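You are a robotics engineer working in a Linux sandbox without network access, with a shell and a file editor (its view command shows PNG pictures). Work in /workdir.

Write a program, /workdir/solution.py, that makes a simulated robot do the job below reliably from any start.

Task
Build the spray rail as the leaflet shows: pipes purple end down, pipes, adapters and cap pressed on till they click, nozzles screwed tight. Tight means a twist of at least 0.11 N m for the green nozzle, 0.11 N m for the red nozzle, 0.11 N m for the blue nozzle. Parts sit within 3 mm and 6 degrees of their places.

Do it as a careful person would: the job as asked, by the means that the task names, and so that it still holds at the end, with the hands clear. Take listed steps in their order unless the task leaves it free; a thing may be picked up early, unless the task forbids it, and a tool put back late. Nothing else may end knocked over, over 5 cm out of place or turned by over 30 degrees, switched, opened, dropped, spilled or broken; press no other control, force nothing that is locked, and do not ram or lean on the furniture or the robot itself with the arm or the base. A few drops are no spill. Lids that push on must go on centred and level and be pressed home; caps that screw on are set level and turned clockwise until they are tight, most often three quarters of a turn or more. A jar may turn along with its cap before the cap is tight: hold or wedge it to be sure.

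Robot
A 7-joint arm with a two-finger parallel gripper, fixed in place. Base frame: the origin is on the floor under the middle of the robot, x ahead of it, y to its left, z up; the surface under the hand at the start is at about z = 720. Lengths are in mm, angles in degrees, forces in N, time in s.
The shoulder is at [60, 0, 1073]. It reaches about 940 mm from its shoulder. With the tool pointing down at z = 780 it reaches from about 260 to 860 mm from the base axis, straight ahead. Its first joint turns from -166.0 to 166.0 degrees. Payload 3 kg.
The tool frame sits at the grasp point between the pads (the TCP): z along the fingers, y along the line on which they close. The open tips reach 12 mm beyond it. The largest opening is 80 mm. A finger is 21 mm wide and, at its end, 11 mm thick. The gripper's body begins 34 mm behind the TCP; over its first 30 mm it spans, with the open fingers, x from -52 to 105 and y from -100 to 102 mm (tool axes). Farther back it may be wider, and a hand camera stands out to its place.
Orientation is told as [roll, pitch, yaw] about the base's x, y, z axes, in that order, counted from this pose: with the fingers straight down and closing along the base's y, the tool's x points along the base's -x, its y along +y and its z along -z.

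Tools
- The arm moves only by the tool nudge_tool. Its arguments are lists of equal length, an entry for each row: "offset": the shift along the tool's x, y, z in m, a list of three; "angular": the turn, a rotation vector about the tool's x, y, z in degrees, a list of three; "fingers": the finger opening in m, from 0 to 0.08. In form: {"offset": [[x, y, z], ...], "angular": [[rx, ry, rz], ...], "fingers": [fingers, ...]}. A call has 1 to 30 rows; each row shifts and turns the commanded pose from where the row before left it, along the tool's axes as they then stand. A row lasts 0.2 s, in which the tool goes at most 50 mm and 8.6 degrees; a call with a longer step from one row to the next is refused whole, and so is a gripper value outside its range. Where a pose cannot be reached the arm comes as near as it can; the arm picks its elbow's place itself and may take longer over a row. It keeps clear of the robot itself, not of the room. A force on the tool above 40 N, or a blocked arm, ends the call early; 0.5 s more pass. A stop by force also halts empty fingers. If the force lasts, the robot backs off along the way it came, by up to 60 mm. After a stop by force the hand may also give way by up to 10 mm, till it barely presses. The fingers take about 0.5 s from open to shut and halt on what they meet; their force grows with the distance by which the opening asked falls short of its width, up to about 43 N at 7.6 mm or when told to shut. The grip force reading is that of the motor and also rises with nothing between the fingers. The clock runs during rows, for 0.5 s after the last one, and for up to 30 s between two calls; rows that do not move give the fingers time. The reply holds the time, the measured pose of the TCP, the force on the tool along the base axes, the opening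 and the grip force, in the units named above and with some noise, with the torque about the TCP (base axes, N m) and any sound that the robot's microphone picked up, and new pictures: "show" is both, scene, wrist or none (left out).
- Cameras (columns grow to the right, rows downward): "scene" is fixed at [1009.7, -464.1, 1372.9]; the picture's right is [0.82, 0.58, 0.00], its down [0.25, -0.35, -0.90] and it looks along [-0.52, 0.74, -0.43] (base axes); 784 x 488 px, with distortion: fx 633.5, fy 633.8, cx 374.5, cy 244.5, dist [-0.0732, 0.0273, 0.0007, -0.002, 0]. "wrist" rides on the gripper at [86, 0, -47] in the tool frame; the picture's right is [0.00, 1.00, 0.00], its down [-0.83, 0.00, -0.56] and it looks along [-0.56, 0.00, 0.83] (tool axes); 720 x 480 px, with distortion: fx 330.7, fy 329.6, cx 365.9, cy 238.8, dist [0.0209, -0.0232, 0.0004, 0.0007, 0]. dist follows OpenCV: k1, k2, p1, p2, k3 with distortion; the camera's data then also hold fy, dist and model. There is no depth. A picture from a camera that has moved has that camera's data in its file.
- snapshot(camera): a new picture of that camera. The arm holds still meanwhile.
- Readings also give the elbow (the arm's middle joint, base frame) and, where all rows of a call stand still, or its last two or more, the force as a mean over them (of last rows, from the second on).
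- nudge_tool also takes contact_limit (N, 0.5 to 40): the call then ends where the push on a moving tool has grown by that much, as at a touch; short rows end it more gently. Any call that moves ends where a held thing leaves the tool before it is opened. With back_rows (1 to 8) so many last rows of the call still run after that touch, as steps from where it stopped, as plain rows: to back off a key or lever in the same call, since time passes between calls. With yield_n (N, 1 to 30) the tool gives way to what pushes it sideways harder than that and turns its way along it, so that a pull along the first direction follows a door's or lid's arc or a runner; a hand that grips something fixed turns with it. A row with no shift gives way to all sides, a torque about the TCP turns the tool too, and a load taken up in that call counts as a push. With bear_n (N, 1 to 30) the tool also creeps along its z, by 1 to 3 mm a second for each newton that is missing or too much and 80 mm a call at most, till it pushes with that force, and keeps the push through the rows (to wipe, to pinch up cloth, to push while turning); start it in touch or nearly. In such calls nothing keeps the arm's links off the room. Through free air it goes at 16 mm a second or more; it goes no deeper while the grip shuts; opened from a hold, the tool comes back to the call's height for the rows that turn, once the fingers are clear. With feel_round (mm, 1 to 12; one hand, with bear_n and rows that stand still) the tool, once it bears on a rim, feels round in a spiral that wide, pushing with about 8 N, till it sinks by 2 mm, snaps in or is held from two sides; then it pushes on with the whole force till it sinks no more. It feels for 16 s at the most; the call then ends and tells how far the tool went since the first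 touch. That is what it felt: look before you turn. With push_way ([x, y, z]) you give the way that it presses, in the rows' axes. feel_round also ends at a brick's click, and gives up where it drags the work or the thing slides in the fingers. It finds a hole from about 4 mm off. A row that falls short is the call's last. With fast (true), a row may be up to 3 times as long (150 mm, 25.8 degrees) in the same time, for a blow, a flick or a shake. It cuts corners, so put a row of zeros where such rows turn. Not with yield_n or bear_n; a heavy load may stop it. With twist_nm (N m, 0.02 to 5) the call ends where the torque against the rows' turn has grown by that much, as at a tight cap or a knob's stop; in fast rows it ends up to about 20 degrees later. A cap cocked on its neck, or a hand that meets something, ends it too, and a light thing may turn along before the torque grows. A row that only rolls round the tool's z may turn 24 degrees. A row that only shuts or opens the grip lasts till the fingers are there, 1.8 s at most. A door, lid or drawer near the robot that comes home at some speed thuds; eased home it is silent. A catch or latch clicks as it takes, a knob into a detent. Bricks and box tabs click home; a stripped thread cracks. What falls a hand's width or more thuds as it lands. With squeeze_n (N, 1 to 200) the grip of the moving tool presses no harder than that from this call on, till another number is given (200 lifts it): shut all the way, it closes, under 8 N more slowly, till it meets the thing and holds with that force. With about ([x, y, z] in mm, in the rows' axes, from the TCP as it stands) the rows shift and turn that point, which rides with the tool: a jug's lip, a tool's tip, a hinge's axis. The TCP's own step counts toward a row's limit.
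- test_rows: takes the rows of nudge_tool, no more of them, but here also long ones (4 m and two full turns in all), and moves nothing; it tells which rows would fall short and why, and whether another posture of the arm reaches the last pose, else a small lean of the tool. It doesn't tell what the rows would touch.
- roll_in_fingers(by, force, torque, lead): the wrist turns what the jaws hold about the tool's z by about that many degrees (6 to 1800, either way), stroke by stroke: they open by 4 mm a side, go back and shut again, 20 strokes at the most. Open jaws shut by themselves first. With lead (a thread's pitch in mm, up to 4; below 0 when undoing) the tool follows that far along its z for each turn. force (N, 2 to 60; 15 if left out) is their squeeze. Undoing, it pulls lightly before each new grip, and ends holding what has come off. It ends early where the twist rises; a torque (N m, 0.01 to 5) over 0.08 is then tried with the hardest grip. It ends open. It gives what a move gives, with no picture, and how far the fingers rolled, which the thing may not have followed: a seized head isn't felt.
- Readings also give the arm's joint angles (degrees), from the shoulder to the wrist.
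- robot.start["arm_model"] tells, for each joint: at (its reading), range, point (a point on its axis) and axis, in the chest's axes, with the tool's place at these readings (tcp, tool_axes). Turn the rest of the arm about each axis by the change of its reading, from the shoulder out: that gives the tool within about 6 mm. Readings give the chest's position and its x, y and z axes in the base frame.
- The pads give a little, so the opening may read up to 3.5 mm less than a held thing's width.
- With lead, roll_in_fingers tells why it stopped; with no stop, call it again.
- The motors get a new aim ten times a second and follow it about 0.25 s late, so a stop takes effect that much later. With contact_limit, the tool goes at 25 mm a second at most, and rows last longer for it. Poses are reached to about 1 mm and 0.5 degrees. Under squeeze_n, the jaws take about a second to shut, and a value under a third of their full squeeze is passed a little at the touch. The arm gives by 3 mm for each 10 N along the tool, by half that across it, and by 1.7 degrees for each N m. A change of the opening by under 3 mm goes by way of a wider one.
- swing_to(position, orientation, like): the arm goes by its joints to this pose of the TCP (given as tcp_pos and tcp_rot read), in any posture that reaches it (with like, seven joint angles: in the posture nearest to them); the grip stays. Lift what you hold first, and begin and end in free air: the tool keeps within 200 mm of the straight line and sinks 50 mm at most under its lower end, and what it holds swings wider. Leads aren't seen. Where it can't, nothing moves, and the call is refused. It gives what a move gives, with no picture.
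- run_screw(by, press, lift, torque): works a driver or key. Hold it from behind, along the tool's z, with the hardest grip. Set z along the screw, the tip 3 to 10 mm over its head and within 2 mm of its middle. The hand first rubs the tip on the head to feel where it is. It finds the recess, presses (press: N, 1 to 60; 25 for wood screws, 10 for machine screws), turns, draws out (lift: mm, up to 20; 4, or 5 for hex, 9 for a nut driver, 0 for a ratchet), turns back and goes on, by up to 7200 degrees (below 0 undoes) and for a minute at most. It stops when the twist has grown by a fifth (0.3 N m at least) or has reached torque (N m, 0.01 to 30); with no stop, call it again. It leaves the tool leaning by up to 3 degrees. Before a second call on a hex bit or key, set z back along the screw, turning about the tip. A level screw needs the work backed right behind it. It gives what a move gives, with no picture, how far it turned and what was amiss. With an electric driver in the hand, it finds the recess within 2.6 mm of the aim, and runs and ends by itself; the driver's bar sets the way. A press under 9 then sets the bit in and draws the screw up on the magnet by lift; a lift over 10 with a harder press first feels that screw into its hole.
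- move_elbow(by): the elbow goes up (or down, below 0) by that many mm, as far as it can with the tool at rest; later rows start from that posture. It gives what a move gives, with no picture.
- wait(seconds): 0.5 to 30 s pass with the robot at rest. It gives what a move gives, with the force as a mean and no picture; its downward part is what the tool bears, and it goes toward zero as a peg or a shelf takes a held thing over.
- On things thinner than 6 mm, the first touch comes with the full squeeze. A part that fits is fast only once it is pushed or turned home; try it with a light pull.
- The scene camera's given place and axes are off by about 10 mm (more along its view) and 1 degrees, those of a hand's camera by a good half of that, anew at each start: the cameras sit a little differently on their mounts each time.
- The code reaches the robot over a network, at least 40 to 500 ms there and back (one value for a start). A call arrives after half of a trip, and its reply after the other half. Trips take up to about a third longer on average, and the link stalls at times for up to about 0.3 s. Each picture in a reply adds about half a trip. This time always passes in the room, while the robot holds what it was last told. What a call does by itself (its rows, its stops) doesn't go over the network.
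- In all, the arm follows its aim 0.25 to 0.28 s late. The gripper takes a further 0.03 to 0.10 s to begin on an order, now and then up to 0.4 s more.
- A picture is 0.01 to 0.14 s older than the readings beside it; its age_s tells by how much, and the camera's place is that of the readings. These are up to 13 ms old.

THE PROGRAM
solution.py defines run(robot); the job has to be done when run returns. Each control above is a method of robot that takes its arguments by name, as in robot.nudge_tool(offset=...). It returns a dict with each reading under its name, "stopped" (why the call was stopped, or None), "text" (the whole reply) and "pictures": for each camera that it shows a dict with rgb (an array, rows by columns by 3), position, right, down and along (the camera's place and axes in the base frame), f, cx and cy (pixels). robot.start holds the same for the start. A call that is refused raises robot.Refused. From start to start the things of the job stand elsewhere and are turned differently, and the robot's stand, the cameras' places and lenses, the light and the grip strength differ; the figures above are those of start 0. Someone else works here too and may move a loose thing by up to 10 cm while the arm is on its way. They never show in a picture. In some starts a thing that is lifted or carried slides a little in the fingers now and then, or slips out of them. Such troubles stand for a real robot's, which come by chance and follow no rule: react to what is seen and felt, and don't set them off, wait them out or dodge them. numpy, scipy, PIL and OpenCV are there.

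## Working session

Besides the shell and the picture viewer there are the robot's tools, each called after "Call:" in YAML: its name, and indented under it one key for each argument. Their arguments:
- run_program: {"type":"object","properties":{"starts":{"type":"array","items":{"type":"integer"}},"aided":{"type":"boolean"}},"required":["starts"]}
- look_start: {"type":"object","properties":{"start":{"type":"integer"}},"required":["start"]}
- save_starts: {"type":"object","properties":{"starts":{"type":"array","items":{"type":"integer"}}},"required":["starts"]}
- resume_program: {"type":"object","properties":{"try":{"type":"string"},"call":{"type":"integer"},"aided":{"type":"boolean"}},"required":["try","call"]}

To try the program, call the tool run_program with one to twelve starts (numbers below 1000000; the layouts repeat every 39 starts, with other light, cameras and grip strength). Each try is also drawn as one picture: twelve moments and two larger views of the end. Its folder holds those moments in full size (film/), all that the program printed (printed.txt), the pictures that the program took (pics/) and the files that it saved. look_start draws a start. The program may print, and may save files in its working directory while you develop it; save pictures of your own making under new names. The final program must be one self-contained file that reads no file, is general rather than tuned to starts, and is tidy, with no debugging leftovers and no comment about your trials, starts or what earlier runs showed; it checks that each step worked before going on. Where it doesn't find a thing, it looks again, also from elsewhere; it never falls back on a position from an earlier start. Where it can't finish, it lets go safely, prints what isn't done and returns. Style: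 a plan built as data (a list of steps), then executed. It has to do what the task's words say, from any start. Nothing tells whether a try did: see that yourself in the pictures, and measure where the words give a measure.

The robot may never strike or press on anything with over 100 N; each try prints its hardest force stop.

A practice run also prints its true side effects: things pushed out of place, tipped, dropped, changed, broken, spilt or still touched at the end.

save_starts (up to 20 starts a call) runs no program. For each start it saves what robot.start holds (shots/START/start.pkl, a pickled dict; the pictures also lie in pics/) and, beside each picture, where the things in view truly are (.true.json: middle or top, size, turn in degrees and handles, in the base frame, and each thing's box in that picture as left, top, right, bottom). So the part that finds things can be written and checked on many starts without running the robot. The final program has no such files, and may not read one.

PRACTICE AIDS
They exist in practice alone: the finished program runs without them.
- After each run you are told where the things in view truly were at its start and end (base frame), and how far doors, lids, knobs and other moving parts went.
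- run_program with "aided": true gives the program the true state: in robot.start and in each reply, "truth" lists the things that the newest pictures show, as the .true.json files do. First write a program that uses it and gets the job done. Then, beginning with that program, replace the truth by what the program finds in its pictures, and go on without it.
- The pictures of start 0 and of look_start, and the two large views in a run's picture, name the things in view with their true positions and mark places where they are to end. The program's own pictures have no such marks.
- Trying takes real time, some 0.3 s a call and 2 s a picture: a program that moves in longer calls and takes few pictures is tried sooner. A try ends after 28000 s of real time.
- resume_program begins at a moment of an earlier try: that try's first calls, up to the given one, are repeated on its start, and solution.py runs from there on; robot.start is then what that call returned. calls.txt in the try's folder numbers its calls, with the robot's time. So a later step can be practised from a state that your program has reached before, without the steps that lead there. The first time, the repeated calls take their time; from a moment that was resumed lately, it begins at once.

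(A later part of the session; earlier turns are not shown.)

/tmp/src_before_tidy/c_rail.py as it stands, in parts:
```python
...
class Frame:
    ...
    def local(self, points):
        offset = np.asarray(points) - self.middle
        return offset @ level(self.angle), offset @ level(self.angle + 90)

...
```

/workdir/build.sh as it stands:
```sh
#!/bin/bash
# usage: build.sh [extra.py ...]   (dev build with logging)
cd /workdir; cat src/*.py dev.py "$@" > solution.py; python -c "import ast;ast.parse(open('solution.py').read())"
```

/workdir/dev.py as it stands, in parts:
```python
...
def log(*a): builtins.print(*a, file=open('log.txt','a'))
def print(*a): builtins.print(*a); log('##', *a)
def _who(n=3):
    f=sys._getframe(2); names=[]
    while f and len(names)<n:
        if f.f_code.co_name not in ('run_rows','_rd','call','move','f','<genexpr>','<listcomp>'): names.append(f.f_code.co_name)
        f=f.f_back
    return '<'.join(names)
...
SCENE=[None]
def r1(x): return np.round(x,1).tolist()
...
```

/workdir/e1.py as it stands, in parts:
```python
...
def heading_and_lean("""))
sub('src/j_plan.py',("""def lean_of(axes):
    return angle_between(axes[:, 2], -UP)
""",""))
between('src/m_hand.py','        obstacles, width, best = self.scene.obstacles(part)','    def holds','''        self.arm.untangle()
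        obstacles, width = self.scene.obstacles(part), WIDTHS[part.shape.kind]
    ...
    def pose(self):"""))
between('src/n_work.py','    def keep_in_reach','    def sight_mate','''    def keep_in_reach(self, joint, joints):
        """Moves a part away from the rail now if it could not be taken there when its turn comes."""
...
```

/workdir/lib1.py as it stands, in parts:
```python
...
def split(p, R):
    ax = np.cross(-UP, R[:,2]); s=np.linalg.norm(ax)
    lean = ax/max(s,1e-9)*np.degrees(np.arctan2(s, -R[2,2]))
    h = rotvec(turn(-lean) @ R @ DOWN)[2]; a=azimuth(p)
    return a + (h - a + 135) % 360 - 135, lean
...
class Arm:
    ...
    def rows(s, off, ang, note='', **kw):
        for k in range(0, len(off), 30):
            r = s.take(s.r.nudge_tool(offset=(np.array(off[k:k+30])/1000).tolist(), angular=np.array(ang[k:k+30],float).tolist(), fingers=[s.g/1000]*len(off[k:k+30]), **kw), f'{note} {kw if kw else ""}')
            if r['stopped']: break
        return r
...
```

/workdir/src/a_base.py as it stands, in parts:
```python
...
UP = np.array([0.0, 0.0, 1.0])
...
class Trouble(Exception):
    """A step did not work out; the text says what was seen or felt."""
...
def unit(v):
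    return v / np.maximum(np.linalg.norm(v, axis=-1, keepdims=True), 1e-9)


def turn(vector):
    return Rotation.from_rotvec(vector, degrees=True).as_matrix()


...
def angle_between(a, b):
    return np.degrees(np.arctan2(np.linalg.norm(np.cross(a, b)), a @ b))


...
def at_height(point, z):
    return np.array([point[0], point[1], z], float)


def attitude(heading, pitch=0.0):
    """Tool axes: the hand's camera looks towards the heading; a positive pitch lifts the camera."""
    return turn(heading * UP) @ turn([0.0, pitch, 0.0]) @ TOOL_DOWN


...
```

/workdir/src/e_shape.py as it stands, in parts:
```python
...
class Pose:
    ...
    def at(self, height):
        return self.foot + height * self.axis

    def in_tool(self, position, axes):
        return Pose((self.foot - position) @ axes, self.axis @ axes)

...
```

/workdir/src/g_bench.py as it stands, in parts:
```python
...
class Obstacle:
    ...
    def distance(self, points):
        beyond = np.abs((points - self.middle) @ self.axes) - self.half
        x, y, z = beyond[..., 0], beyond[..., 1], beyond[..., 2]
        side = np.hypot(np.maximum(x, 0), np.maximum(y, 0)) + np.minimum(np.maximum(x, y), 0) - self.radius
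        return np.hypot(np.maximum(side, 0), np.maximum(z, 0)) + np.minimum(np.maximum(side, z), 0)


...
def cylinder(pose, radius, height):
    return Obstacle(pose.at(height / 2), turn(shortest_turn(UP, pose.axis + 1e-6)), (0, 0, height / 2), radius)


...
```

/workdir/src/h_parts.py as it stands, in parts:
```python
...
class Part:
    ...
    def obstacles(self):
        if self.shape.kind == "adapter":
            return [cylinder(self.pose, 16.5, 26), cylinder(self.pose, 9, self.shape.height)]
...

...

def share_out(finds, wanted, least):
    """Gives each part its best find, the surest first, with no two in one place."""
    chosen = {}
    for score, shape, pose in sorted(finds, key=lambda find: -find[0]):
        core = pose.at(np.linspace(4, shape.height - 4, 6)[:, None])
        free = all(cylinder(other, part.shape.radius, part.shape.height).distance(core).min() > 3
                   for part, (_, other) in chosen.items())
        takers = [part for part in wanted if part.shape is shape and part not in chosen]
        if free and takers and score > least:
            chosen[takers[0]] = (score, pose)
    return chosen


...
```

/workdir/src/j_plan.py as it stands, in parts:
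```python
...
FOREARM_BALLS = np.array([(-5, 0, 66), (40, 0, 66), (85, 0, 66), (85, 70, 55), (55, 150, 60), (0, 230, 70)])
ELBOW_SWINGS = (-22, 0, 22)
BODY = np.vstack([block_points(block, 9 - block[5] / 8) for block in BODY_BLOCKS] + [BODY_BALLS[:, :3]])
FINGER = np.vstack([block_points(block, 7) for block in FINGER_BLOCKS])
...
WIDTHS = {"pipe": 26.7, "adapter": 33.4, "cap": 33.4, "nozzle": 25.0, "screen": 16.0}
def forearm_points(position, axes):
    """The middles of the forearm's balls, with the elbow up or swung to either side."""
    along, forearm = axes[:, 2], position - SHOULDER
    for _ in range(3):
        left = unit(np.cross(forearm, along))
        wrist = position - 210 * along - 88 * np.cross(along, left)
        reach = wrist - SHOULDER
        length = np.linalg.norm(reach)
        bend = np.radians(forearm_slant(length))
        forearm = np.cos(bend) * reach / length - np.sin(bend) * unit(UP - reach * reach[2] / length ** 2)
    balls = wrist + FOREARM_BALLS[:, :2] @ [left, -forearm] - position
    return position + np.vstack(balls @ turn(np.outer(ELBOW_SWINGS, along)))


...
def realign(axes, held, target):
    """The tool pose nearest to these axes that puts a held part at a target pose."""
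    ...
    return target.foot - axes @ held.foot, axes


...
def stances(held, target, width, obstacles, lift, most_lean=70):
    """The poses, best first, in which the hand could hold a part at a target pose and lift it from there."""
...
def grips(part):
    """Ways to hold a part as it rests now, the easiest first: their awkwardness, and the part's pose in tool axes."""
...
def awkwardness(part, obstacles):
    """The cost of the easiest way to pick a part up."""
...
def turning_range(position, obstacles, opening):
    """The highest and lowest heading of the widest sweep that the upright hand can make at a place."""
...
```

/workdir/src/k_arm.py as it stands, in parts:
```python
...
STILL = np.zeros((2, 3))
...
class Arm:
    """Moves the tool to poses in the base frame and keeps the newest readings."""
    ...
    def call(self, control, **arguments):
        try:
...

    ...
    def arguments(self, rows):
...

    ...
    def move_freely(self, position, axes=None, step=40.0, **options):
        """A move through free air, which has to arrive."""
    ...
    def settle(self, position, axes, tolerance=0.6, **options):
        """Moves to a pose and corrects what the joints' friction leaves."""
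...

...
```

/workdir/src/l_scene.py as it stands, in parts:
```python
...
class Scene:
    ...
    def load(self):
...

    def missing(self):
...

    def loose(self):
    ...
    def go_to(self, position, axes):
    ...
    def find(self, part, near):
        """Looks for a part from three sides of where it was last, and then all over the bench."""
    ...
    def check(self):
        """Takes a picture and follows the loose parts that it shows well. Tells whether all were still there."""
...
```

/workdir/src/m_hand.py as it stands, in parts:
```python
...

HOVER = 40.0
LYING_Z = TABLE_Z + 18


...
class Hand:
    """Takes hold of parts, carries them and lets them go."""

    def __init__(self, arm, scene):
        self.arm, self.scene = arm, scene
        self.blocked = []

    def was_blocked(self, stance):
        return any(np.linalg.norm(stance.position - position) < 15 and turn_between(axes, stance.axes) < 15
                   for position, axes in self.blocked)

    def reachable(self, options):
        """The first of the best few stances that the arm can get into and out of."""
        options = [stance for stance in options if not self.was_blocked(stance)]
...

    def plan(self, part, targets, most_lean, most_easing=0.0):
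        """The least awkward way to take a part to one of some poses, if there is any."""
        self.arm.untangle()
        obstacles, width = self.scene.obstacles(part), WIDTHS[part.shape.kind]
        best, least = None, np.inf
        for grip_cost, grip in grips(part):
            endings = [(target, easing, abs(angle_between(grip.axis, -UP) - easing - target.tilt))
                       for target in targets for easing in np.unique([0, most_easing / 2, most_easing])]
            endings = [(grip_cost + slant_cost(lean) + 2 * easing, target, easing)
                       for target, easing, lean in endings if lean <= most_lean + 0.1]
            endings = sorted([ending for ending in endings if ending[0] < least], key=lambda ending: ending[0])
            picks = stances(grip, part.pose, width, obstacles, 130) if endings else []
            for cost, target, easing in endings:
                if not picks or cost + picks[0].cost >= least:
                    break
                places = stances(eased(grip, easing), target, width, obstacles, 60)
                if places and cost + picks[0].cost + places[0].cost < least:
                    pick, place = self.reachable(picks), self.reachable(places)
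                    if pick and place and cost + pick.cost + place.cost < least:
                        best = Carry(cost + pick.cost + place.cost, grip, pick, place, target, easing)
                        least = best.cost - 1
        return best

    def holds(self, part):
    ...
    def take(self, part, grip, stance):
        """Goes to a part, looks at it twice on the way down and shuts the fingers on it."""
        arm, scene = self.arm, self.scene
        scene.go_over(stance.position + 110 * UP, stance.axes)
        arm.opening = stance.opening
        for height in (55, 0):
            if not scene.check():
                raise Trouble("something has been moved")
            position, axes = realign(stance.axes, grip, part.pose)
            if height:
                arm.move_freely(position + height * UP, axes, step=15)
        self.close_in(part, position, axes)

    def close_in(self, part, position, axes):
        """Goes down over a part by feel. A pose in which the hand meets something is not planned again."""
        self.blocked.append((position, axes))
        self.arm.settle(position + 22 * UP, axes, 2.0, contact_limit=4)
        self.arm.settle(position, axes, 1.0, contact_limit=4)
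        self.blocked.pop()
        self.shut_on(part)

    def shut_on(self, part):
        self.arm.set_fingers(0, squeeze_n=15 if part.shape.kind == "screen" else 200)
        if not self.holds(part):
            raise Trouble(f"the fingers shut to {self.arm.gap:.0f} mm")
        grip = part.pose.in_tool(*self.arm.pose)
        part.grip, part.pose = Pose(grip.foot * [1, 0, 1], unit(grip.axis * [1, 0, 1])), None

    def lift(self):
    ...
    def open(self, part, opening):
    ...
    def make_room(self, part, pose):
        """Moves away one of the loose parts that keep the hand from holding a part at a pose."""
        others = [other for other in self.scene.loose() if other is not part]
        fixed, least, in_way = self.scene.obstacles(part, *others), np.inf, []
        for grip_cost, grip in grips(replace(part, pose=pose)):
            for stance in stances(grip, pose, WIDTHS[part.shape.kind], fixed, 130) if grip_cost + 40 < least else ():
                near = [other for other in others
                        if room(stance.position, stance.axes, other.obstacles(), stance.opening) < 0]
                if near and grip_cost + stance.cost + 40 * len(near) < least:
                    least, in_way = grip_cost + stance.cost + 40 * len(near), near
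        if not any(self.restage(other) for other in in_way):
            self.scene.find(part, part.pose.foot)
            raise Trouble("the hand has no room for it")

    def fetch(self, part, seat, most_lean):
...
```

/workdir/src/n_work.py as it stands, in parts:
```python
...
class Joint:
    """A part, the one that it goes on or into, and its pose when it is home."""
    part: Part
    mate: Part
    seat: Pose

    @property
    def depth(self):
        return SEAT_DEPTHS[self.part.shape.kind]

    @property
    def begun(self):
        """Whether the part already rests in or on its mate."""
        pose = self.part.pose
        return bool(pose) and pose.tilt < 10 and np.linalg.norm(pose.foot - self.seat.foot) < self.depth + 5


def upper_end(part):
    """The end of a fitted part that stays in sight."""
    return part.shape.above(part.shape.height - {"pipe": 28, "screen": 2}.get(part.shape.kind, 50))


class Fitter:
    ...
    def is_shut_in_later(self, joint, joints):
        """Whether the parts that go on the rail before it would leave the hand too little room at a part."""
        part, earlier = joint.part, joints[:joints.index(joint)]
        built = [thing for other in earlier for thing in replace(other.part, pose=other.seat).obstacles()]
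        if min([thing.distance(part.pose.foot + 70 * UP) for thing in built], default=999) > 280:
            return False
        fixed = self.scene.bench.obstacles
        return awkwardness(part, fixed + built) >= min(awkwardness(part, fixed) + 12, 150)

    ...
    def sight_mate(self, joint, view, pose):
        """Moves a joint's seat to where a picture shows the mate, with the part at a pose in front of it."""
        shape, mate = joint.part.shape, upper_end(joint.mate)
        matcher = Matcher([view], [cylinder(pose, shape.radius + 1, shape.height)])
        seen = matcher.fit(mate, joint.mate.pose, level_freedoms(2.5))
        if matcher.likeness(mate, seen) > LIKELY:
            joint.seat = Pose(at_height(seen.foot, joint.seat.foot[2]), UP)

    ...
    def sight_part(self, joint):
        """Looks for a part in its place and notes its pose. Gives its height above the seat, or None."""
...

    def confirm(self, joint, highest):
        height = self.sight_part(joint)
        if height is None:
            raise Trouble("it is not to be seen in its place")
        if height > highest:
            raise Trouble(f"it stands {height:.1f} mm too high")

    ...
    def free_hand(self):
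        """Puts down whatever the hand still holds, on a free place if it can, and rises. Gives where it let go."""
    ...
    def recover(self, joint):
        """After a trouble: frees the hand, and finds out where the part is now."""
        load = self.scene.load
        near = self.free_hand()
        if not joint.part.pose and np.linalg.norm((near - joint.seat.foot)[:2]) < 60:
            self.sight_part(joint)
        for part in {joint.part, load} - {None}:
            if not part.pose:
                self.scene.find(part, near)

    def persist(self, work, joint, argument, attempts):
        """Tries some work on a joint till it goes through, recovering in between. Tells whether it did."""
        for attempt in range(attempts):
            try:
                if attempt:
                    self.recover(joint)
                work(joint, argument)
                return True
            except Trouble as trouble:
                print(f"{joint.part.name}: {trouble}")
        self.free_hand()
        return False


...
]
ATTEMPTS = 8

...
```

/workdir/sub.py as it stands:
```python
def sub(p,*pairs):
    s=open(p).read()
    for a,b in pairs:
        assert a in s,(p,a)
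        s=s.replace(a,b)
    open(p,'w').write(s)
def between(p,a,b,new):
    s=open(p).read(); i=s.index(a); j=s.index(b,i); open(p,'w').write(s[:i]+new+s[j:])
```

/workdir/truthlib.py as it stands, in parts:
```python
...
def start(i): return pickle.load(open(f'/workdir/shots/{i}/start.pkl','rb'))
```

```bash
cd /workdir; python - <<'EOF'
from sub import sub
sub('src/h_parts.py',
 ('''def share_out(finds, wanted, least):
    """Gives each part its best find, the surest first, with no two in one place."""
    chosen = {}
    for score, shape, pose in sorted(finds, key=lambda find: -find[0]):
        core = pose.at(np.linspace(4, shape.height - 4, 6)[:, None])
        free = all(cylinder(other, part.shape.radius, part.shape.height).distance(core).min() > 3
                   for part, (_, other) in chosen.items())
        takers = [part for part in wanted if part.shape is shape and part not in chosen]
        if free and takers and score > least:
            chosen[takers[0]] = (score, pose)
    return chosen
''','''def share_out(finds, wanted, taken, least):
    """Gives each part its best find, the surest first, with none in a place that is already taken."""
    chosen = {}
    for score, shape, pose in sorted(finds, key=lambda find: -find[0]):
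        core = pose.at(np.linspace(4, shape.height - 4, 6)[:, None])
        takers = [part for part in wanted if part.shape is shape and part not in chosen]
        if takers and score > least and all(thing.distance(core).min() > 2 for thing in taken):
            chosen[takers[0]] = (score, pose)
            taken = taken + [cylinder(pose, shape.radius + 1, shape.height)]
    return chosen
'''),
 ('share_out(finds, wanted, least)\n    for part','share_out(finds, wanted, taken, least)\n    for part'))
sub('src/j_plan.py',
 ('''ELBOW_SWINGS = (-22, 0, 22)
''','''ELBOW_SWINGS = np.array([-1, 0, 1])
'''),
 ('''    """The middles of the forearm's balls, with the elbow up or swung to either side."""''',
  '''    """The middles of the forearm's balls, with the elbow up or to either side. A straight wrist swings more."""'''),
 ('''    return position + np.vstack(balls @ turn(np.outer(ELBOW_SWINGS, along)))''',
  '''    swing = max(22, 58 - 2 * angle_between(forearm, along))
    return position + np.vstack(balls @ turn(np.outer(swing * ELBOW_SWINGS, along)))'''))
sub('src/m_hand.py',
 ('''HOVER = 40.0
''','''HOVER = 40.0
MOST_SQUEEZING_BY = 6.0
'''),
 ('''        self.blocked = []

''','''        self.blocked = []
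        self.squeezing_by = 0.0

'''),
 ('''        best, least = None, np.inf
        for grip_cost, grip in grips(part):
            endings''','''        loose = self.scene.loose()
        narrowed = [replace(thing, radius=thing.radius - self.squeezing_by) for thing in self.scene.obstacles(part, *loose)]
        at_pick = narrowed + [thing for other in loose if other is not part for thing in other.obstacles()]
        best, least = None, np.inf
        for grip_cost, grip in grips(part):
            endings'''),
 ('picks = stances(grip, part.pose, width, obstacles, 130) if endings else []','picks = stances(grip, part.pose, width, at_pick, 130) if endings else []'))
EOF
sleep 240; cat /tmp/z*.txt
```

```text
032_start45 second screen rail [308. 562. 793.] leaflet [ -3. 237.]
    -240 -210 -180 -150 -120  -90  -60  -30    0   30   60   90  120  150  180  210  240
140  -12    #    #    #    #    #    #    #    #    #    #    #    #    #    .    .    .
120   -4   -8  -12  -27  -19  -11  -10   -7   -2   -2   -1    .   -1    .    .    .    .
100   -7   -7  -11  -19  -12   -2   -4    .    .    .    .    .    .    .    .    .    .
 80   -4   -5  -12   -9   -8    .    .    .    .    .    .    .    .    .    .    .    .
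032_start47 second screen rail [379. 562. 793.] leaflet [-87. 248.]
    -240 -210 -180 -150 -120  -90  -60  -30    0   30   60   90  120  150  180  210  240
140    #    #    #  -27  -32  -29  -29  -10    .    0   -2    0    .    .    .    .    .
120  -13  -17  -20  -26  -28  -21  -18   -2    .    .    .    .    .    .    .    .    .
100   -7  -13  -18  -25  -20  -14   -5   -2    .    .    .    .    .    .    .    .    .
```

```bash
cd /workdir; pkill -f zone.py; sleep 1; pkill -f zone.py; python - <<'EOF'
from sub import sub
sub('src/m_hand.py',
 ('''MOST_SQUEEZING_BY = 6.0
''','''MOST_ALLOWANCE = 6.0
'''),
 ('''    """Takes hold of parts, carries them and lets them go."""
''','''    """Takes hold of parts, carries them and lets them go.

    allowance is how much of its margin to fixed things the hand gives up, once a part proves hard to get at.
    """
'''),
 ('self.squeezing_by = 0.0','self.allowance = 0.0'),
 ('''        loose = self.scene.loose()
        narrowed = [replace(thing, radius=thing.radius - self.squeezing_by) for thing in self.scene.obstacles(part, *loose)]
        at_pick = narrowed + [thing for other in loose if other is not part for thing in other.obstacles()]
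        best, least = None, np.inf
''','''        others = [other for other in self.scene.loose() if other is not part]
        at_pick = self.fixed_obstacles(part) + [thing for other in others for thing in other.obstacles()]
        best, least = None, np.inf
'''),
 ('''    def plan(self, part, targets, most_lean, most_easing=0.0):''','''    def fixed_obstacles(self, part):
        return [replace(thing, radius=thing.radius - self.allowance)
                for thing in self.scene.obstacles(part, *self.scene.loose())]

    def plan(self, part, targets, most_lean, most_easing=0.0):'''),
 ('''        for height in (55, 0):
            if not scene.check():
                raise Trouble("something has been moved")
            position, axes = realign(stance.axes, grip, part.pose)
            if height:
                arm.move_freely(position + height * UP, axes, step=15)
        self.close_in(part, position, axes)
''','''        for height in (55, 0):
            if not scene.check():
                raise Trouble("something has been moved")
            position, axes = realign(stance.axes, grip, part.pose)
            if height and self.allowance:
                self.feel_way(position, axes, height, 2.0)
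            elif height:
                arm.move_freely(position + height * UP, axes, step=15)
        self.close_in(part, position, axes)
        self.allowance = 0.0

    def feel_way(self, position, axes, height, tolerance):
        """Goes by feel to a height above a pose. A pose on whose way the hand meets something is not planned again."""
        self.blocked.append((position, axes))
        self.arm.settle(position + height * UP, axes, tolerance, contact_limit=4)
        self.blocked.pop()
'''),
 ('''        """Goes down over a part by feel. A pose in which the hand meets something is not planned again."""
        self.blocked.append((position, axes))
        self.arm.settle(position + 22 * UP, axes, 2.0, contact_limit=4)
        self.arm.settle(position, axes, 1.0, contact_limit=4)
        self.blocked.pop()
        self.shut_on(part)
''','''        self.feel_way(position, axes, 22, 2.0)
        self.feel_way(position, axes, 0, 1.0)
        self.shut_on(part)
'''),
 ('''        if not self.holds(part):
            raise Trouble(f"the fingers shut to {self.arm.gap:.0f} mm")
        grip = part.pose.in_tool(*self.arm.pose)
        part.grip, part.pose = Pose(grip.foot * [1, 0, 1], unit(grip.axis * [1, 0, 1])), None
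''','''        grip, part.pose = part.pose.in_tool(*self.arm.pose), None
        if not self.holds(part):
            raise Trouble(f"the fingers shut to {self.arm.gap:.0f} mm")
        part.grip = Pose(grip.foot * [1, 0, 1], unit(grip.axis * [1, 0, 1]))
'''),
 ('''        fixed, least, in_way = self.scene.obstacles(part, *others), np.inf, []
''','''        fixed, least, in_way = self.fixed_obstacles(part), np.inf, []
'''),
 ('''            self.scene.find(part, part.pose.foot)
            raise Trouble("the hand has no room for it")
''','''            self.allowance = min(self.allowance + 2, MOST_ALLOWANCE)
            self.scene.find(part, part.pose.foot)
            raise Trouble("the hand has no room for it")
'''))
sub('src/n_work.py',
 ('min(awkwardness(part, fixed) + 12, 150)','min(awkwardness(part, fixed) + 12, 45)'),
 ('''        """Whether the parts that go on the rail before it would leave the hand too little room at a part."""''',
  '''        """Whether the parts that go on the rail before it would leave the hand little room at a part."""'''),
 ('''        load = self.scene.load
        near = self.free_hand()
        if not joint.part.pose and np.linalg.norm((near - joint.seat.foot)[:2]) < 60:
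            self.sight_part(joint)
        for part in {joint.part, load} - {None}:
            if not part.pose:
''','''        near = self.free_hand()
        if not joint.part.pose and np.linalg.norm((near - joint.seat.foot)[:2]) < 60:
            self.sight_part(joint)
        for part in self.scene.missing():
            if not part.pose:
'''),
 ('''"""After a trouble: frees the hand, and finds out where the part is now."""''','''"""After a trouble: frees the hand, and finds out where the parts that it lost track of are now."""'''))
EOF
sed -n '/def execute/,/^def run/p' src/n_work.py
```

```text
def execute(plan, parts, scene):
    fitter, joints = Fitter(scene.arm, scene), joints_of(plan, parts, scene.bench)
    for joint in joints:
        fitter.persist(fitter.keep_in_reach, joint, joints, 3)
    for step, joint in zip(plan, joints):
        if not fitter.persist(fitter.fit, joint, step.action, ATTEMPTS):
            raise Trouble(f"the {step.part} could not be fitted")


def run(robot):
```

```bash
cd /workdir; python - <<'EOF'
from sub import sub
sub('src/m_hand.py',
 ('''        self.close_in(part, position, axes)
        self.allowance = 0.0
''','''        self.close_in(part, position, axes)
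'''))
sub('src/n_work.py',
 ('''    """A part, the one that it goes on or into, and its pose when it is home."""
    part: Part
    mate: Part
    seat: Pose
''','''    """A part, the one that it goes on or into, its pose when it is home, and where it was left to wait for its turn."""
    part: Part
    mate: Part
    seat: Pose
    waiting: Pose = None
'''),
 ('''        return bool(pose) and pose.tilt < 10 and np.linalg.norm(pose.foot - self.seat.foot) < self.depth + 5
''','''        return bool(pose) and pose.tilt < 10 and np.linalg.norm(pose.foot - self.seat.foot) < self.depth + 5

    @property
    def in_new_place(self):
        pose = self.part.pose
        return bool(pose) and (not self.waiting or np.linalg.norm(pose.foot - self.waiting.foot) > 10)
'''),
 ('''        if not part.pose:
            self.scene.find(part, self.scene.bench.rail.middle)
''','''        if not part.pose:
            self.look_in_place(joint)
        if not part.pose:
            self.scene.find(part, self.scene.bench.rail.middle)
'''),
 ('''    def confirm(self, joint, highest):''','''    def look_in_place(self, joint):
        """Looks from two sides whether a lost part is on the rail where it belongs."""
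        above = joint.seat.at(joint.depth + joint.part.shape.height + 45)
        self.arm.opening = 60
        for heading in turning_range(above, self.scene.obstacles(), self.arm.opening):
            if not joint.part.pose:
                self.scene.go_to(above, attitude(heading))
                self.sight_part(joint)

    def confirm(self, joint, highest):'''),
 ('''        for attempt in range(attempts):
            try:
''','''        self.hand.allowance = 0.0
        for attempt in range(attempts):
            try:
'''),
 ('''    for joint in joints:
        fitter.persist(fitter.keep_in_reach, joint, joints, 3)
    for step, joint in zip(plan, joints):
        if not''','''    for number, (step, joint) in enumerate(zip(plan, joints)):
        for later in joints[number + 1:]:
            if later.in_new_place:
                fitter.persist(fitter.keep_in_reach, later, joints, ATTEMPTS // 2)
                later.waiting = later.part.pose
        if not'''),
 ('ATTEMPTS = 8','ATTEMPTS = 10'))
EOF
awk 'length>120 {print FILENAME":"FNR":"$0}' src/*.py; ./build.sh; ls -d runs/02[5-9]* runs/03* | cut -d/ -f2 | tr '\n' ' '
```

```text
025_start0 025_start10 025_start28 025_start3 025_start5 025_start7 026_start7 027_start11 027_start12 027_start13 027_start14 027_start5 027_start6 027_start8 027_start9 028_start1 028_start13 028_start15 028_start16 028_start17 028_start5 028_start6 028_start9 029_start13 029_start15 029_start18 029_start19 029_start20 029_start21 029_start22 029_start6 030_start19 031_start13 031_start19 031_start23 031_start24 031_start25 031_start26 031_start27 031_start41 032_start39 032_start40 032_start42 032_start43 032_start44 032_start45 032_start46 032_start47 032_start48 032_start49 
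```

```bash
cd /workdir; for s in 42 48 49; do ./sl 032_start$s | grep -B4 -A5 "too high" | cut -c1-170; echo; done; (python dry.py 032_start49 032_start45 032_start39 032_start40 032_start42 032_start43 032_start44 032_start46 032_start47 032_start48 031_start13 031_start19 > /tmp/d1.txt 2>&1 &) ; (python dry.py 031_start23 031_start24 031_start25 031_start26 031_start27 031_start41 029_start15 029_start18 029_start20 029_start21 029_start22 028_start16 028_start17 027_start11 027_start12 027_start14 025_start28 > /tmp/d2.txt 2>&1 &)
```

```text
   GRIP long riser [-56.8, -0.0, 98.7] [49.8, 0.0, -86.7] TRUE [291.0, 849.0, 792.0] tilt 0 err [0.6, -0.1, 0.5]
   HELD long riser [-57.1, -0.0, 98.6] [49.8, -0.0, -86.7] pip 0.28 pip 0.29 pip 0.32 pip 0.31 TRUE [353.0, 658.0, 899.0] tilt 0 err [-0.1, -0.6, 0.0]
   MATE [354.4, 657.0, 778.0] moved [0.6, -0.7] soc 0.39
   ABOVE long riser 3.3 pip 0.61 TRUE [354.0, 658.0, 841.0] tilt 0 err [0.4, -1.0, -0.5]
## long riser: it stands 3.3 mm too high
   PLAN long riser cpu 0.4 cost 0.0 grip [0.0, 0.0, 114.0] slant 0 easing 0 pick h110 lean 0 open 43 place h110 lean 0 open 43
   GRIP long riser [0.3, 0.0, 113.7] [0.0, -0.0, -100.0] TRUE [354.0, 658.0, 841.0] tilt 0 err [0.1, -0.8, 2.8]
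   ABOVE long riser 1.3 pip 0.50 TRUE [354.0, 658.0, 841.0] tilt 0 err [0.4, -1.0, -0.5]
== STEP stub pipe call 192 real 19:38:14
   PLAN stub pipe cpu 1.4 cost 4.6 grip [0.0, 0.0, 41.0] slant 0 easing 0 pick h120 lean 0 open 43 place h90 lean 0 open 43

   GRIP medium riser [-37.1, 0.0, 79.6] [42.4, -0.0, -90.6] TRUE [245.0, 837.0, 770.0] tilt 0 err [-0.7, 0.6, 0.0]
   HELD medium riser [-36.8, -0.0, 79.7] [42.4, -0.0, -90.6] pip 0.30 pip 0.30 pip 0.30 pip 0.33 TRUE [410.0, 529.0, 887.0] tilt 0 err [0.4, -0.5, -0.2]
   MATE [410.0, 527.2, 778.0] moved [0.1, -2.9] soc 0.33
   ABOVE medium riser 3.7 pip 0.33 TRUE [410.0, 530.0, 828.0] tilt 0 err [-0.0, -2.8, 0.0]
## medium riser: it stands 3.7 mm too high
   PLAN medium riser cpu 0.5 cost 0.0 grip [0.0, 0.0, 89.0] slant 0 easing 0 pick h100 lean 0 open 43 place h100 lean 0 open 43
   GRIP medium riser [-0.4, 0.0, 89.0] [0.2, 0.0, -100.0] TRUE [410.0, 530.0, 828.0] tilt 0 err [0.4, -2.7, 3.7]
   ABOVE medium riser 2.5 pip 0.47 TRUE [410.0, 530.0, 828.0] tilt 0 err [-0.0, -2.8, 0.0]
== STEP purple adapter call 277 real 19:40:42
   PLAN purple adapter cpu 0.6 cost 7.6 grip [0.0, 0.0, 20.0] slant 0 easing 0 pick h150 lean 0 open 49 place h110 lean 0 open 49

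   GRIP black adapter [-0.7, -0.0, 19.5] [-0.3, -0.0, -100.0] TRUE [477.0, 296.0, 741.0] tilt 0 err [-1.0, -0.6, -0.0]
   HELD black adapter [-1.4, 0.0, 19.5] [-0.3, 0.0, -100.0] ada 0.28 ada 0.28 ada 0.28 ada 0.27 TRUE [425.0, 658.0, 962.0] tilt 0 err [-0.5, -0.2, 0.2]
   MATE [424.1, 657.3, 884.8] moved [0.0, -0.6] pip 0.55
   ABOVE black adapter 3.6 ada 0.49 TRUE [424.0, 658.0, 910.0] tilt 0 err [0.1, -0.7, -4.2]
## black adapter: it stands 3.6 mm too high
   PLAN black adapter cpu 2.3 cost 11.4 grip [0.0, 0.0, 20.0] slant 0 easing 0 pick h110 lean 0 open 49 place h100 lean 0 open 49
   GRIP black adapter [0.4, -0.0, 19.7] [0.0, 0.0, -100.0] TRUE [424.0, 658.0, 910.0] tilt 0 err [0.3, -0.7, -0.6]
   ABOVE black adapter -0.5 ada 0.50 TRUE [424.0, 658.0, 906.0] tilt 0 err [0.1, -0.7, -0.2]
== STEP grey adapter call 254 real 19:38:58
   PLAN grey adapter cpu 5.2 cost 24.4 grip [3.5, 0.0, 19.7] slant 10 easing 0 pick h50 lean 10 open 49 place h90 lean 10 open 49
```

```bash
cd /workdir; cat > t.py <<'EOF'
import re,glob,numpy as np
R={}
for f in sorted(glob.glob('runs/02[7-9]*/log.txt')+glob.glob('runs/03*/log.txt')):
    mv=None
    for l in open(f):
        m=re.match(r'\s+MATE (\[.*?\]) moved (\[.*?\]) (\w+) (\S+)',l)
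        if m: mv=(np.array(eval(m[2])),m[3],float(m[4]))
        m=re.match(r'\s+ABOVE (.*?) (\S+) \w+ \S+ TRUE .* err (\[.*?\])',l)
        if m and mv:
            e=np.array(eval(m[3]))[:2]; R.setdefault(mv[1]+' '+m[1].split()[-1],[]).append((np.linalg.norm(e),np.linalg.norm(e-mv[0]),np.linalg.norm(mv[0]),mv[2],f[5:-8])); mv=None
for k,v in R.items():
    A=np.array([r[:4] for r in v]); print(k,len(A),'after',np.percentile(A[:,0],[50,90,99,100]).round(1),'before',np.percentile(A[:,1],[50,90,99,100]).round(1),'moved',np.percentile(A[:,2],[50,90,99,100]).round(1))
    print('     ',[(round(r[0],1),round(r[1],1),r[3],r[4]) for r in sorted(v,key=lambda r:-r[0])[:3]])
EOF
python t.py
```

```text
soc riser 112 after [0.6 1.1 1.4 2.8] before [0.6 1.  1.5 1.6] moved [0.3 0.6 0.9 2.9]
      [(np.float64(2.8), np.float64(0.1), 0.33, '032_start48'), (np.float64(1.4), np.float64(1.0), 0.36, '031_start19'), (np.float64(1.3), np.float64(1.5), 0.32, '027_start14')]
soc pipe 37 after [0.7 1.  1.3 1.3] before [0.5 1.  1.1 1.1] moved [0.4 0.7 0.9 0.9]
      [(np.float64(1.3), np.float64(1.1), 0.33, '029_start15'), (np.float64(1.3), np.float64(1.0), 0.34, '028_start15'), (np.float64(1.1), np.float64(0.1), 0.35, '027_start11')]
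pip adapter 103 after [0.6 1.  1.6 1.6] before [0.6 1.2 1.7 2.8] moved [0.4 0.6 1.1 2.7]
      [(np.float64(1.6), np.float64(1.4), 0.6, '031_start19'), (np.float64(1.6), np.float64(1.3), 0.62, '029_start21'), (np.float64(1.5), np.float64(1.6), 0.58, '032_start43')]
ada screen 95 after [0.8 1.3 1.8 2.2] before [0.7 1.2 1.8 2.4] moved [0.5 0.9 1.4 1.4]
      [(np.float64(2.2), np.float64(1.7), 0.45, '031_start19'), (np.float64(1.8), np.float64(1.1), 0.42, '029_start21'), (np.float64(1.7), np.float64(1.2), 0.41, '029_start21')]
ada nozzle 93 after [0.8 1.7 2.1 2.8] before [0.6 1.4 1.8 1.9] moved [0.8 1.2 1.8 1.9]
      [(np.float64(2.8), np.float64(1.1), 0.29, '029_start22'), (np.float64(2.0), np.float64(1.4), 0.23, '032_start39'), (np.float64(1.9), np.float64(0.8), 0.29, '027_start11')]
pip cap 31 after [0.6 0.9 1.2 1.3] before [0.7 0.9 1.2 1.3] moved [0.4 0.5 0.8 0.8]
      [(np.float64(1.3), np.float64(1.3), 0.63, '029_start15'), (np.float64(1.1), np.float64(0.8), 0.62, '029_start21'), (np.float64(0.9), np.float64(0.6), 0.62, '032_start48')]
```

```bash
cd /workdir; python - <<'EOF'
from sub import sub
sub('src/n_work.py',
 ('''"""Moves a joint's seat to where a picture shows the mate, with the part at a pose in front of it."""''',
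  '''"""Moves a joint's seat towards where a picture shows the mate, with the part at a pose in front of it."""'''),
 ('Pose(at_height(seen.foot, joint.seat.foot[2]), UP)','Pose(at_height((seen.foot + joint.mate.pose.foot) / 2, joint.seat.foot[2]), UP)'))
EOF
./build.sh; sleep 560; cat /tmp/d1.txt /tmp/d2.txt
```

```text
(no output)
```

```bash
cd /workdir; grep -B2 "^c.*held thing left" runs/0[2-3]*/log.txt | grep -v "GRIP\|HELD" | cut -c1-190; grep -h -A22 "^## black adapter: the arm was stopped" runs/032_start48/log.txt | grep -v "^c" | cut -c1-200; cat /tmp/d1.txt /tmp/d2.txt
```

```text
runs/027_start9/log.txt-c157 t284.2 lift<fetch<offer [79.3, 806.4, 788.8] [-0.3, -10.1, 100.1] F [-0.3, -0.2, -0.4] Mz -0.05 gap 26.2 J [87, 66, 2, 59, 0, 45, -12] 
runs/027_start9/log.txt-c158 t287.0 move_freely<go_over<go_to [81.0, 807.0, 964.1] [-0.3, -10.0, 100.1] F [0.1, -0.1, -0.4] Mz -0.03 gap 0.0 J [86, 51, 3, 60, -1, 60, -12] ['heard: thud']
runs/027_start9/log.txt:c159 t287.8 move_freely<go_over<go_to [84.7, 806.4, 964.4] [-0.5, -10.0, 100.1] F [2.9, -0.3, 0.9] Mz 0.04 gap 0.0 J [86, 50, 3, 60, -1, 60, -12] ['stopped in row 2: 
--
runs/029_start19/log.txt-c77 t205.8 lift<fetch<offer [700.9, -76.0, 811.6] [0.1, 0.0, 39.8] F [1.5, 0.6, 0.5] Mz 0.0 gap 25.4 J [-9, 38, 3, 105, -2, 38, -45] 
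runs/029_start19/log.txt-c78 t208.1 move_freely<go_over<go_to [699.1, -78.0, 948.9] [0.1, -0.1, 39.8] F [0.1, 0.4, -0.2] Mz -0.01 gap 0.0 J [-10, 24, 3, 104, -2, 52, -46] ['heard: thud']
runs/029_start19/log.txt:c79 t209.2 move_freely<go_over<go_to [699.2, -78.4, 949.4] [0.1, 0.0, 39.8] F [-0.1, 0.1, 0.2] Mz 0.01 gap 0.0 J [-10, 24, 3, 104, -2, 52, -46] ['stopped in row 1: t
--
runs/031_start19/log.txt-c253 t478.2 lift<fetch<offer [41.7, -579.5, 765.9] [0.3, -0.1, -50.3] F [0.2, 0.8, 0.1] Mz 0.02 gap 32.2 J [-72, 37, -18, 118, 24, 28, -58] 
runs/031_start19/log.txt:c254 t481.1 move_freely<go_over<go_to [40.6, -577.7, 847.3] [0.3, -0.2, -50.3] F [0.1, -0.2, -0.4] Mz 0.01 gap 0.0 J [-68, 27, -23, 121, 18, 36, -54] ['heard: thud',
--
runs/032_start48/log.txt-c50 t111.7 move_freely<go_over<go_to [328.5, 748.1, 904.6] [0.2, 4.8, -130.0] F [0.4, -0.2, -0.1] Mz -0.01 gap 31.8 J [57, 58, 25, 58, -26, 64, -150] 
runs/032_start48/log.txt-c51 t117.6 move_freely<go_over<go_to [565.3, 61.9, 903.4] [0.1, 5.2, 50.2] F [0.0, -0.4, 0.3] Mz 0.01 gap 31.8 J [22, 10, -14, 133, -1, 41, -41] 
runs/032_start48/log.txt:c52 t119.6 move_freely<go_to<hover [563.0, 65.9, 793.3] [0.0, 5.0, 49.7] F [-0.3, 0.3, -1.0] Mz 0.04 gap 0.0 J [22, 25, -13, 132, 5, 27, -44] ['heard: thud', 'stoppe
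## black adapter: the arm was stopped on its way (stopped in row 6: the held thing left the tool; the commanded pose is now the measured one)
   snap 14
   snap 15
   snap 16
   SEARCH cpu 22 missing ['black adapter']
   snap 17
   snap 18
   snap 19
```

```bash
cd /workdir; cat > drops.py <<'EOF'


# dev experiment: lets carried parts fall, to exercise the recovery
import random
_rng=[None]; _dropped=set()
_run_rows=Arm.run_rows
def run_rows(self,rows,**o):
    sc=SCENE[0]; load=sc and sc.load
    if _rng[0] is None: _rng[0]=random.Random(int(abs(self.robot.start['pictures']['wrist']['position'][0])*1000)+SEED)
    r=_rng[0]
    if load and not o and self.opening==0 and load.name not in _dropped and 'go_to' in _who(6) and r.random()<RATE*min(len(rows),20)/10:
        _dropped.add(load.name); k=r.randrange(len(rows)); rows=rows[:k+3][:30]; a=self.arguments(rows)
        a['fingers']=[0 if i<min(k,len(rows)-1) else (WIDTHS[load.shape.kind]+8)/1000 for i in range(len(rows))]
        self.call(self.robot.nudge_tool,**a); _run_rows(self,[STILL]*3)
        log('## DROPPED',load.name,r1(self.position),np.round(sc.bench.rail.local(self.position)))
        self.stopped='the held thing left the tool'; return False
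    return _run_rows(self,rows,**o)
Arm.run_rows=run_rows
SEED=1; RATE=0.12
EOF
sleep 200; cat /tmp/d1.txt /tmp/d2.txt
```

```text
032_start49 101s long riser lean 15 reach 21; [moved long riser]; medium riser lean 40 reach 0; [moved medium riser]; |; first screen lean 15 reach 74; third screen lean 15 reach 57; flush cap lean 15 reach 11
032_start45 167s [moved long riser]; purple adapter lean 20 reach 2; [moved purple adapter]; [moved short riser]; [moved first screen]; |; third screen lean 20 reach 73; blue nozzle lean 15 reach 68
032_start39 123s [moved medium riser]; [moved black adapter]; |; long riser lean 40 reach 8; [moved long riser]; second screen lean 20 reach 14; blue nozzle lean 15 reach 44
032_start40 110s [moved grey adapter]; third screen lean 15 reach 59; [moved third screen]; |; short riser lean 20 reach 13; red nozzle lean 15 reach 8
032_start42 106s [moved grey adapter]; [moved blue nozzle]; [moved flush cap]; |; long riser lean 30 reach 4
032_start43 69s [moved second screen]; |
032_start44 137s second screen lean 30 reach 10; [moved second screen]; [moved short riser]; [moved red nozzle]; |; medium riser lean 20 reach 6
032_start46 64s [moved green nozzle]; |
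032_start47 53s [moved stub pipe]; |; long riser lean 15 reach 8; first screen lean 15 reach 35
032_start48 102s [moved black adapter]; [moved blue nozzle]; |; medium riser lean 25 reach 9
031_start13 104s |; [moved grey adapter]; short riser lean 20 reach 8; [moved short riser]; short riser lean 40 reach 26; [moved short riser]; first screen lean 15 reach 19
031_start19 49s [moved grey adapter]; |
031_start23 162s [moved third screen]; |; long riser lean 15 reach 23; grey adapter lean 15 reach 66; blue nozzle lean 15 reach 53; green nozzle lean 15 reach 52
031_start24 94s |; grey adapter lean 20 reach 58; first screen lean 15 reach 84
031_start25 75s [moved red nozzle]; |; long riser lean 15 reach 19
031_start26 106s [moved second screen]; third screen lean 15 reach 20; [moved third screen]; |
031_start27 217s [moved first screen]; [moved short riser]; third screen lean 15 reach 20; [moved third screen]; |
031_start41 77s [moved second screen]; [moved third screen]; |; short riser lean 30 reach 5; [moved short riser]
029_start15 181s [moved black adapter]; blue nozzle lean 15 reach 31; [moved blue nozzle]; [moved flush cap]; |
029_start18 94s [moved grey adapter]; [moved green nozzle]; |
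029_start20 113s [moved third screen]; [moved green nozzle]; |
029_start21 36s [moved red nozzle]; |
029_start22 98s [moved black adapter]; [moved grey adapter]; |; first screen lean 15 reach 39
028_start16 103s [moved green nozzle]; |; grey adapter lean 15 reach 10; third screen lean 20 reach 89
028_start17 56s |
027_start11 58s [moved black adapter]; |; grey adapter lean 30 reach 9
027_start12 42s |
027_start14 127s [moved second screen]; |; purple adapter lean 15 reach 15; third screen lean 20 reach 24
025_start28 70s [moved black adapter]; |; third screen lean 30 reach 46
```

```bash
cd /workdir; ./build.sh drops.py; tail -3 solution.py
```

```text
    return _run_rows(self,rows,**o)
Arm.run_rows=run_rows
SEED=1; RATE=0.12
```

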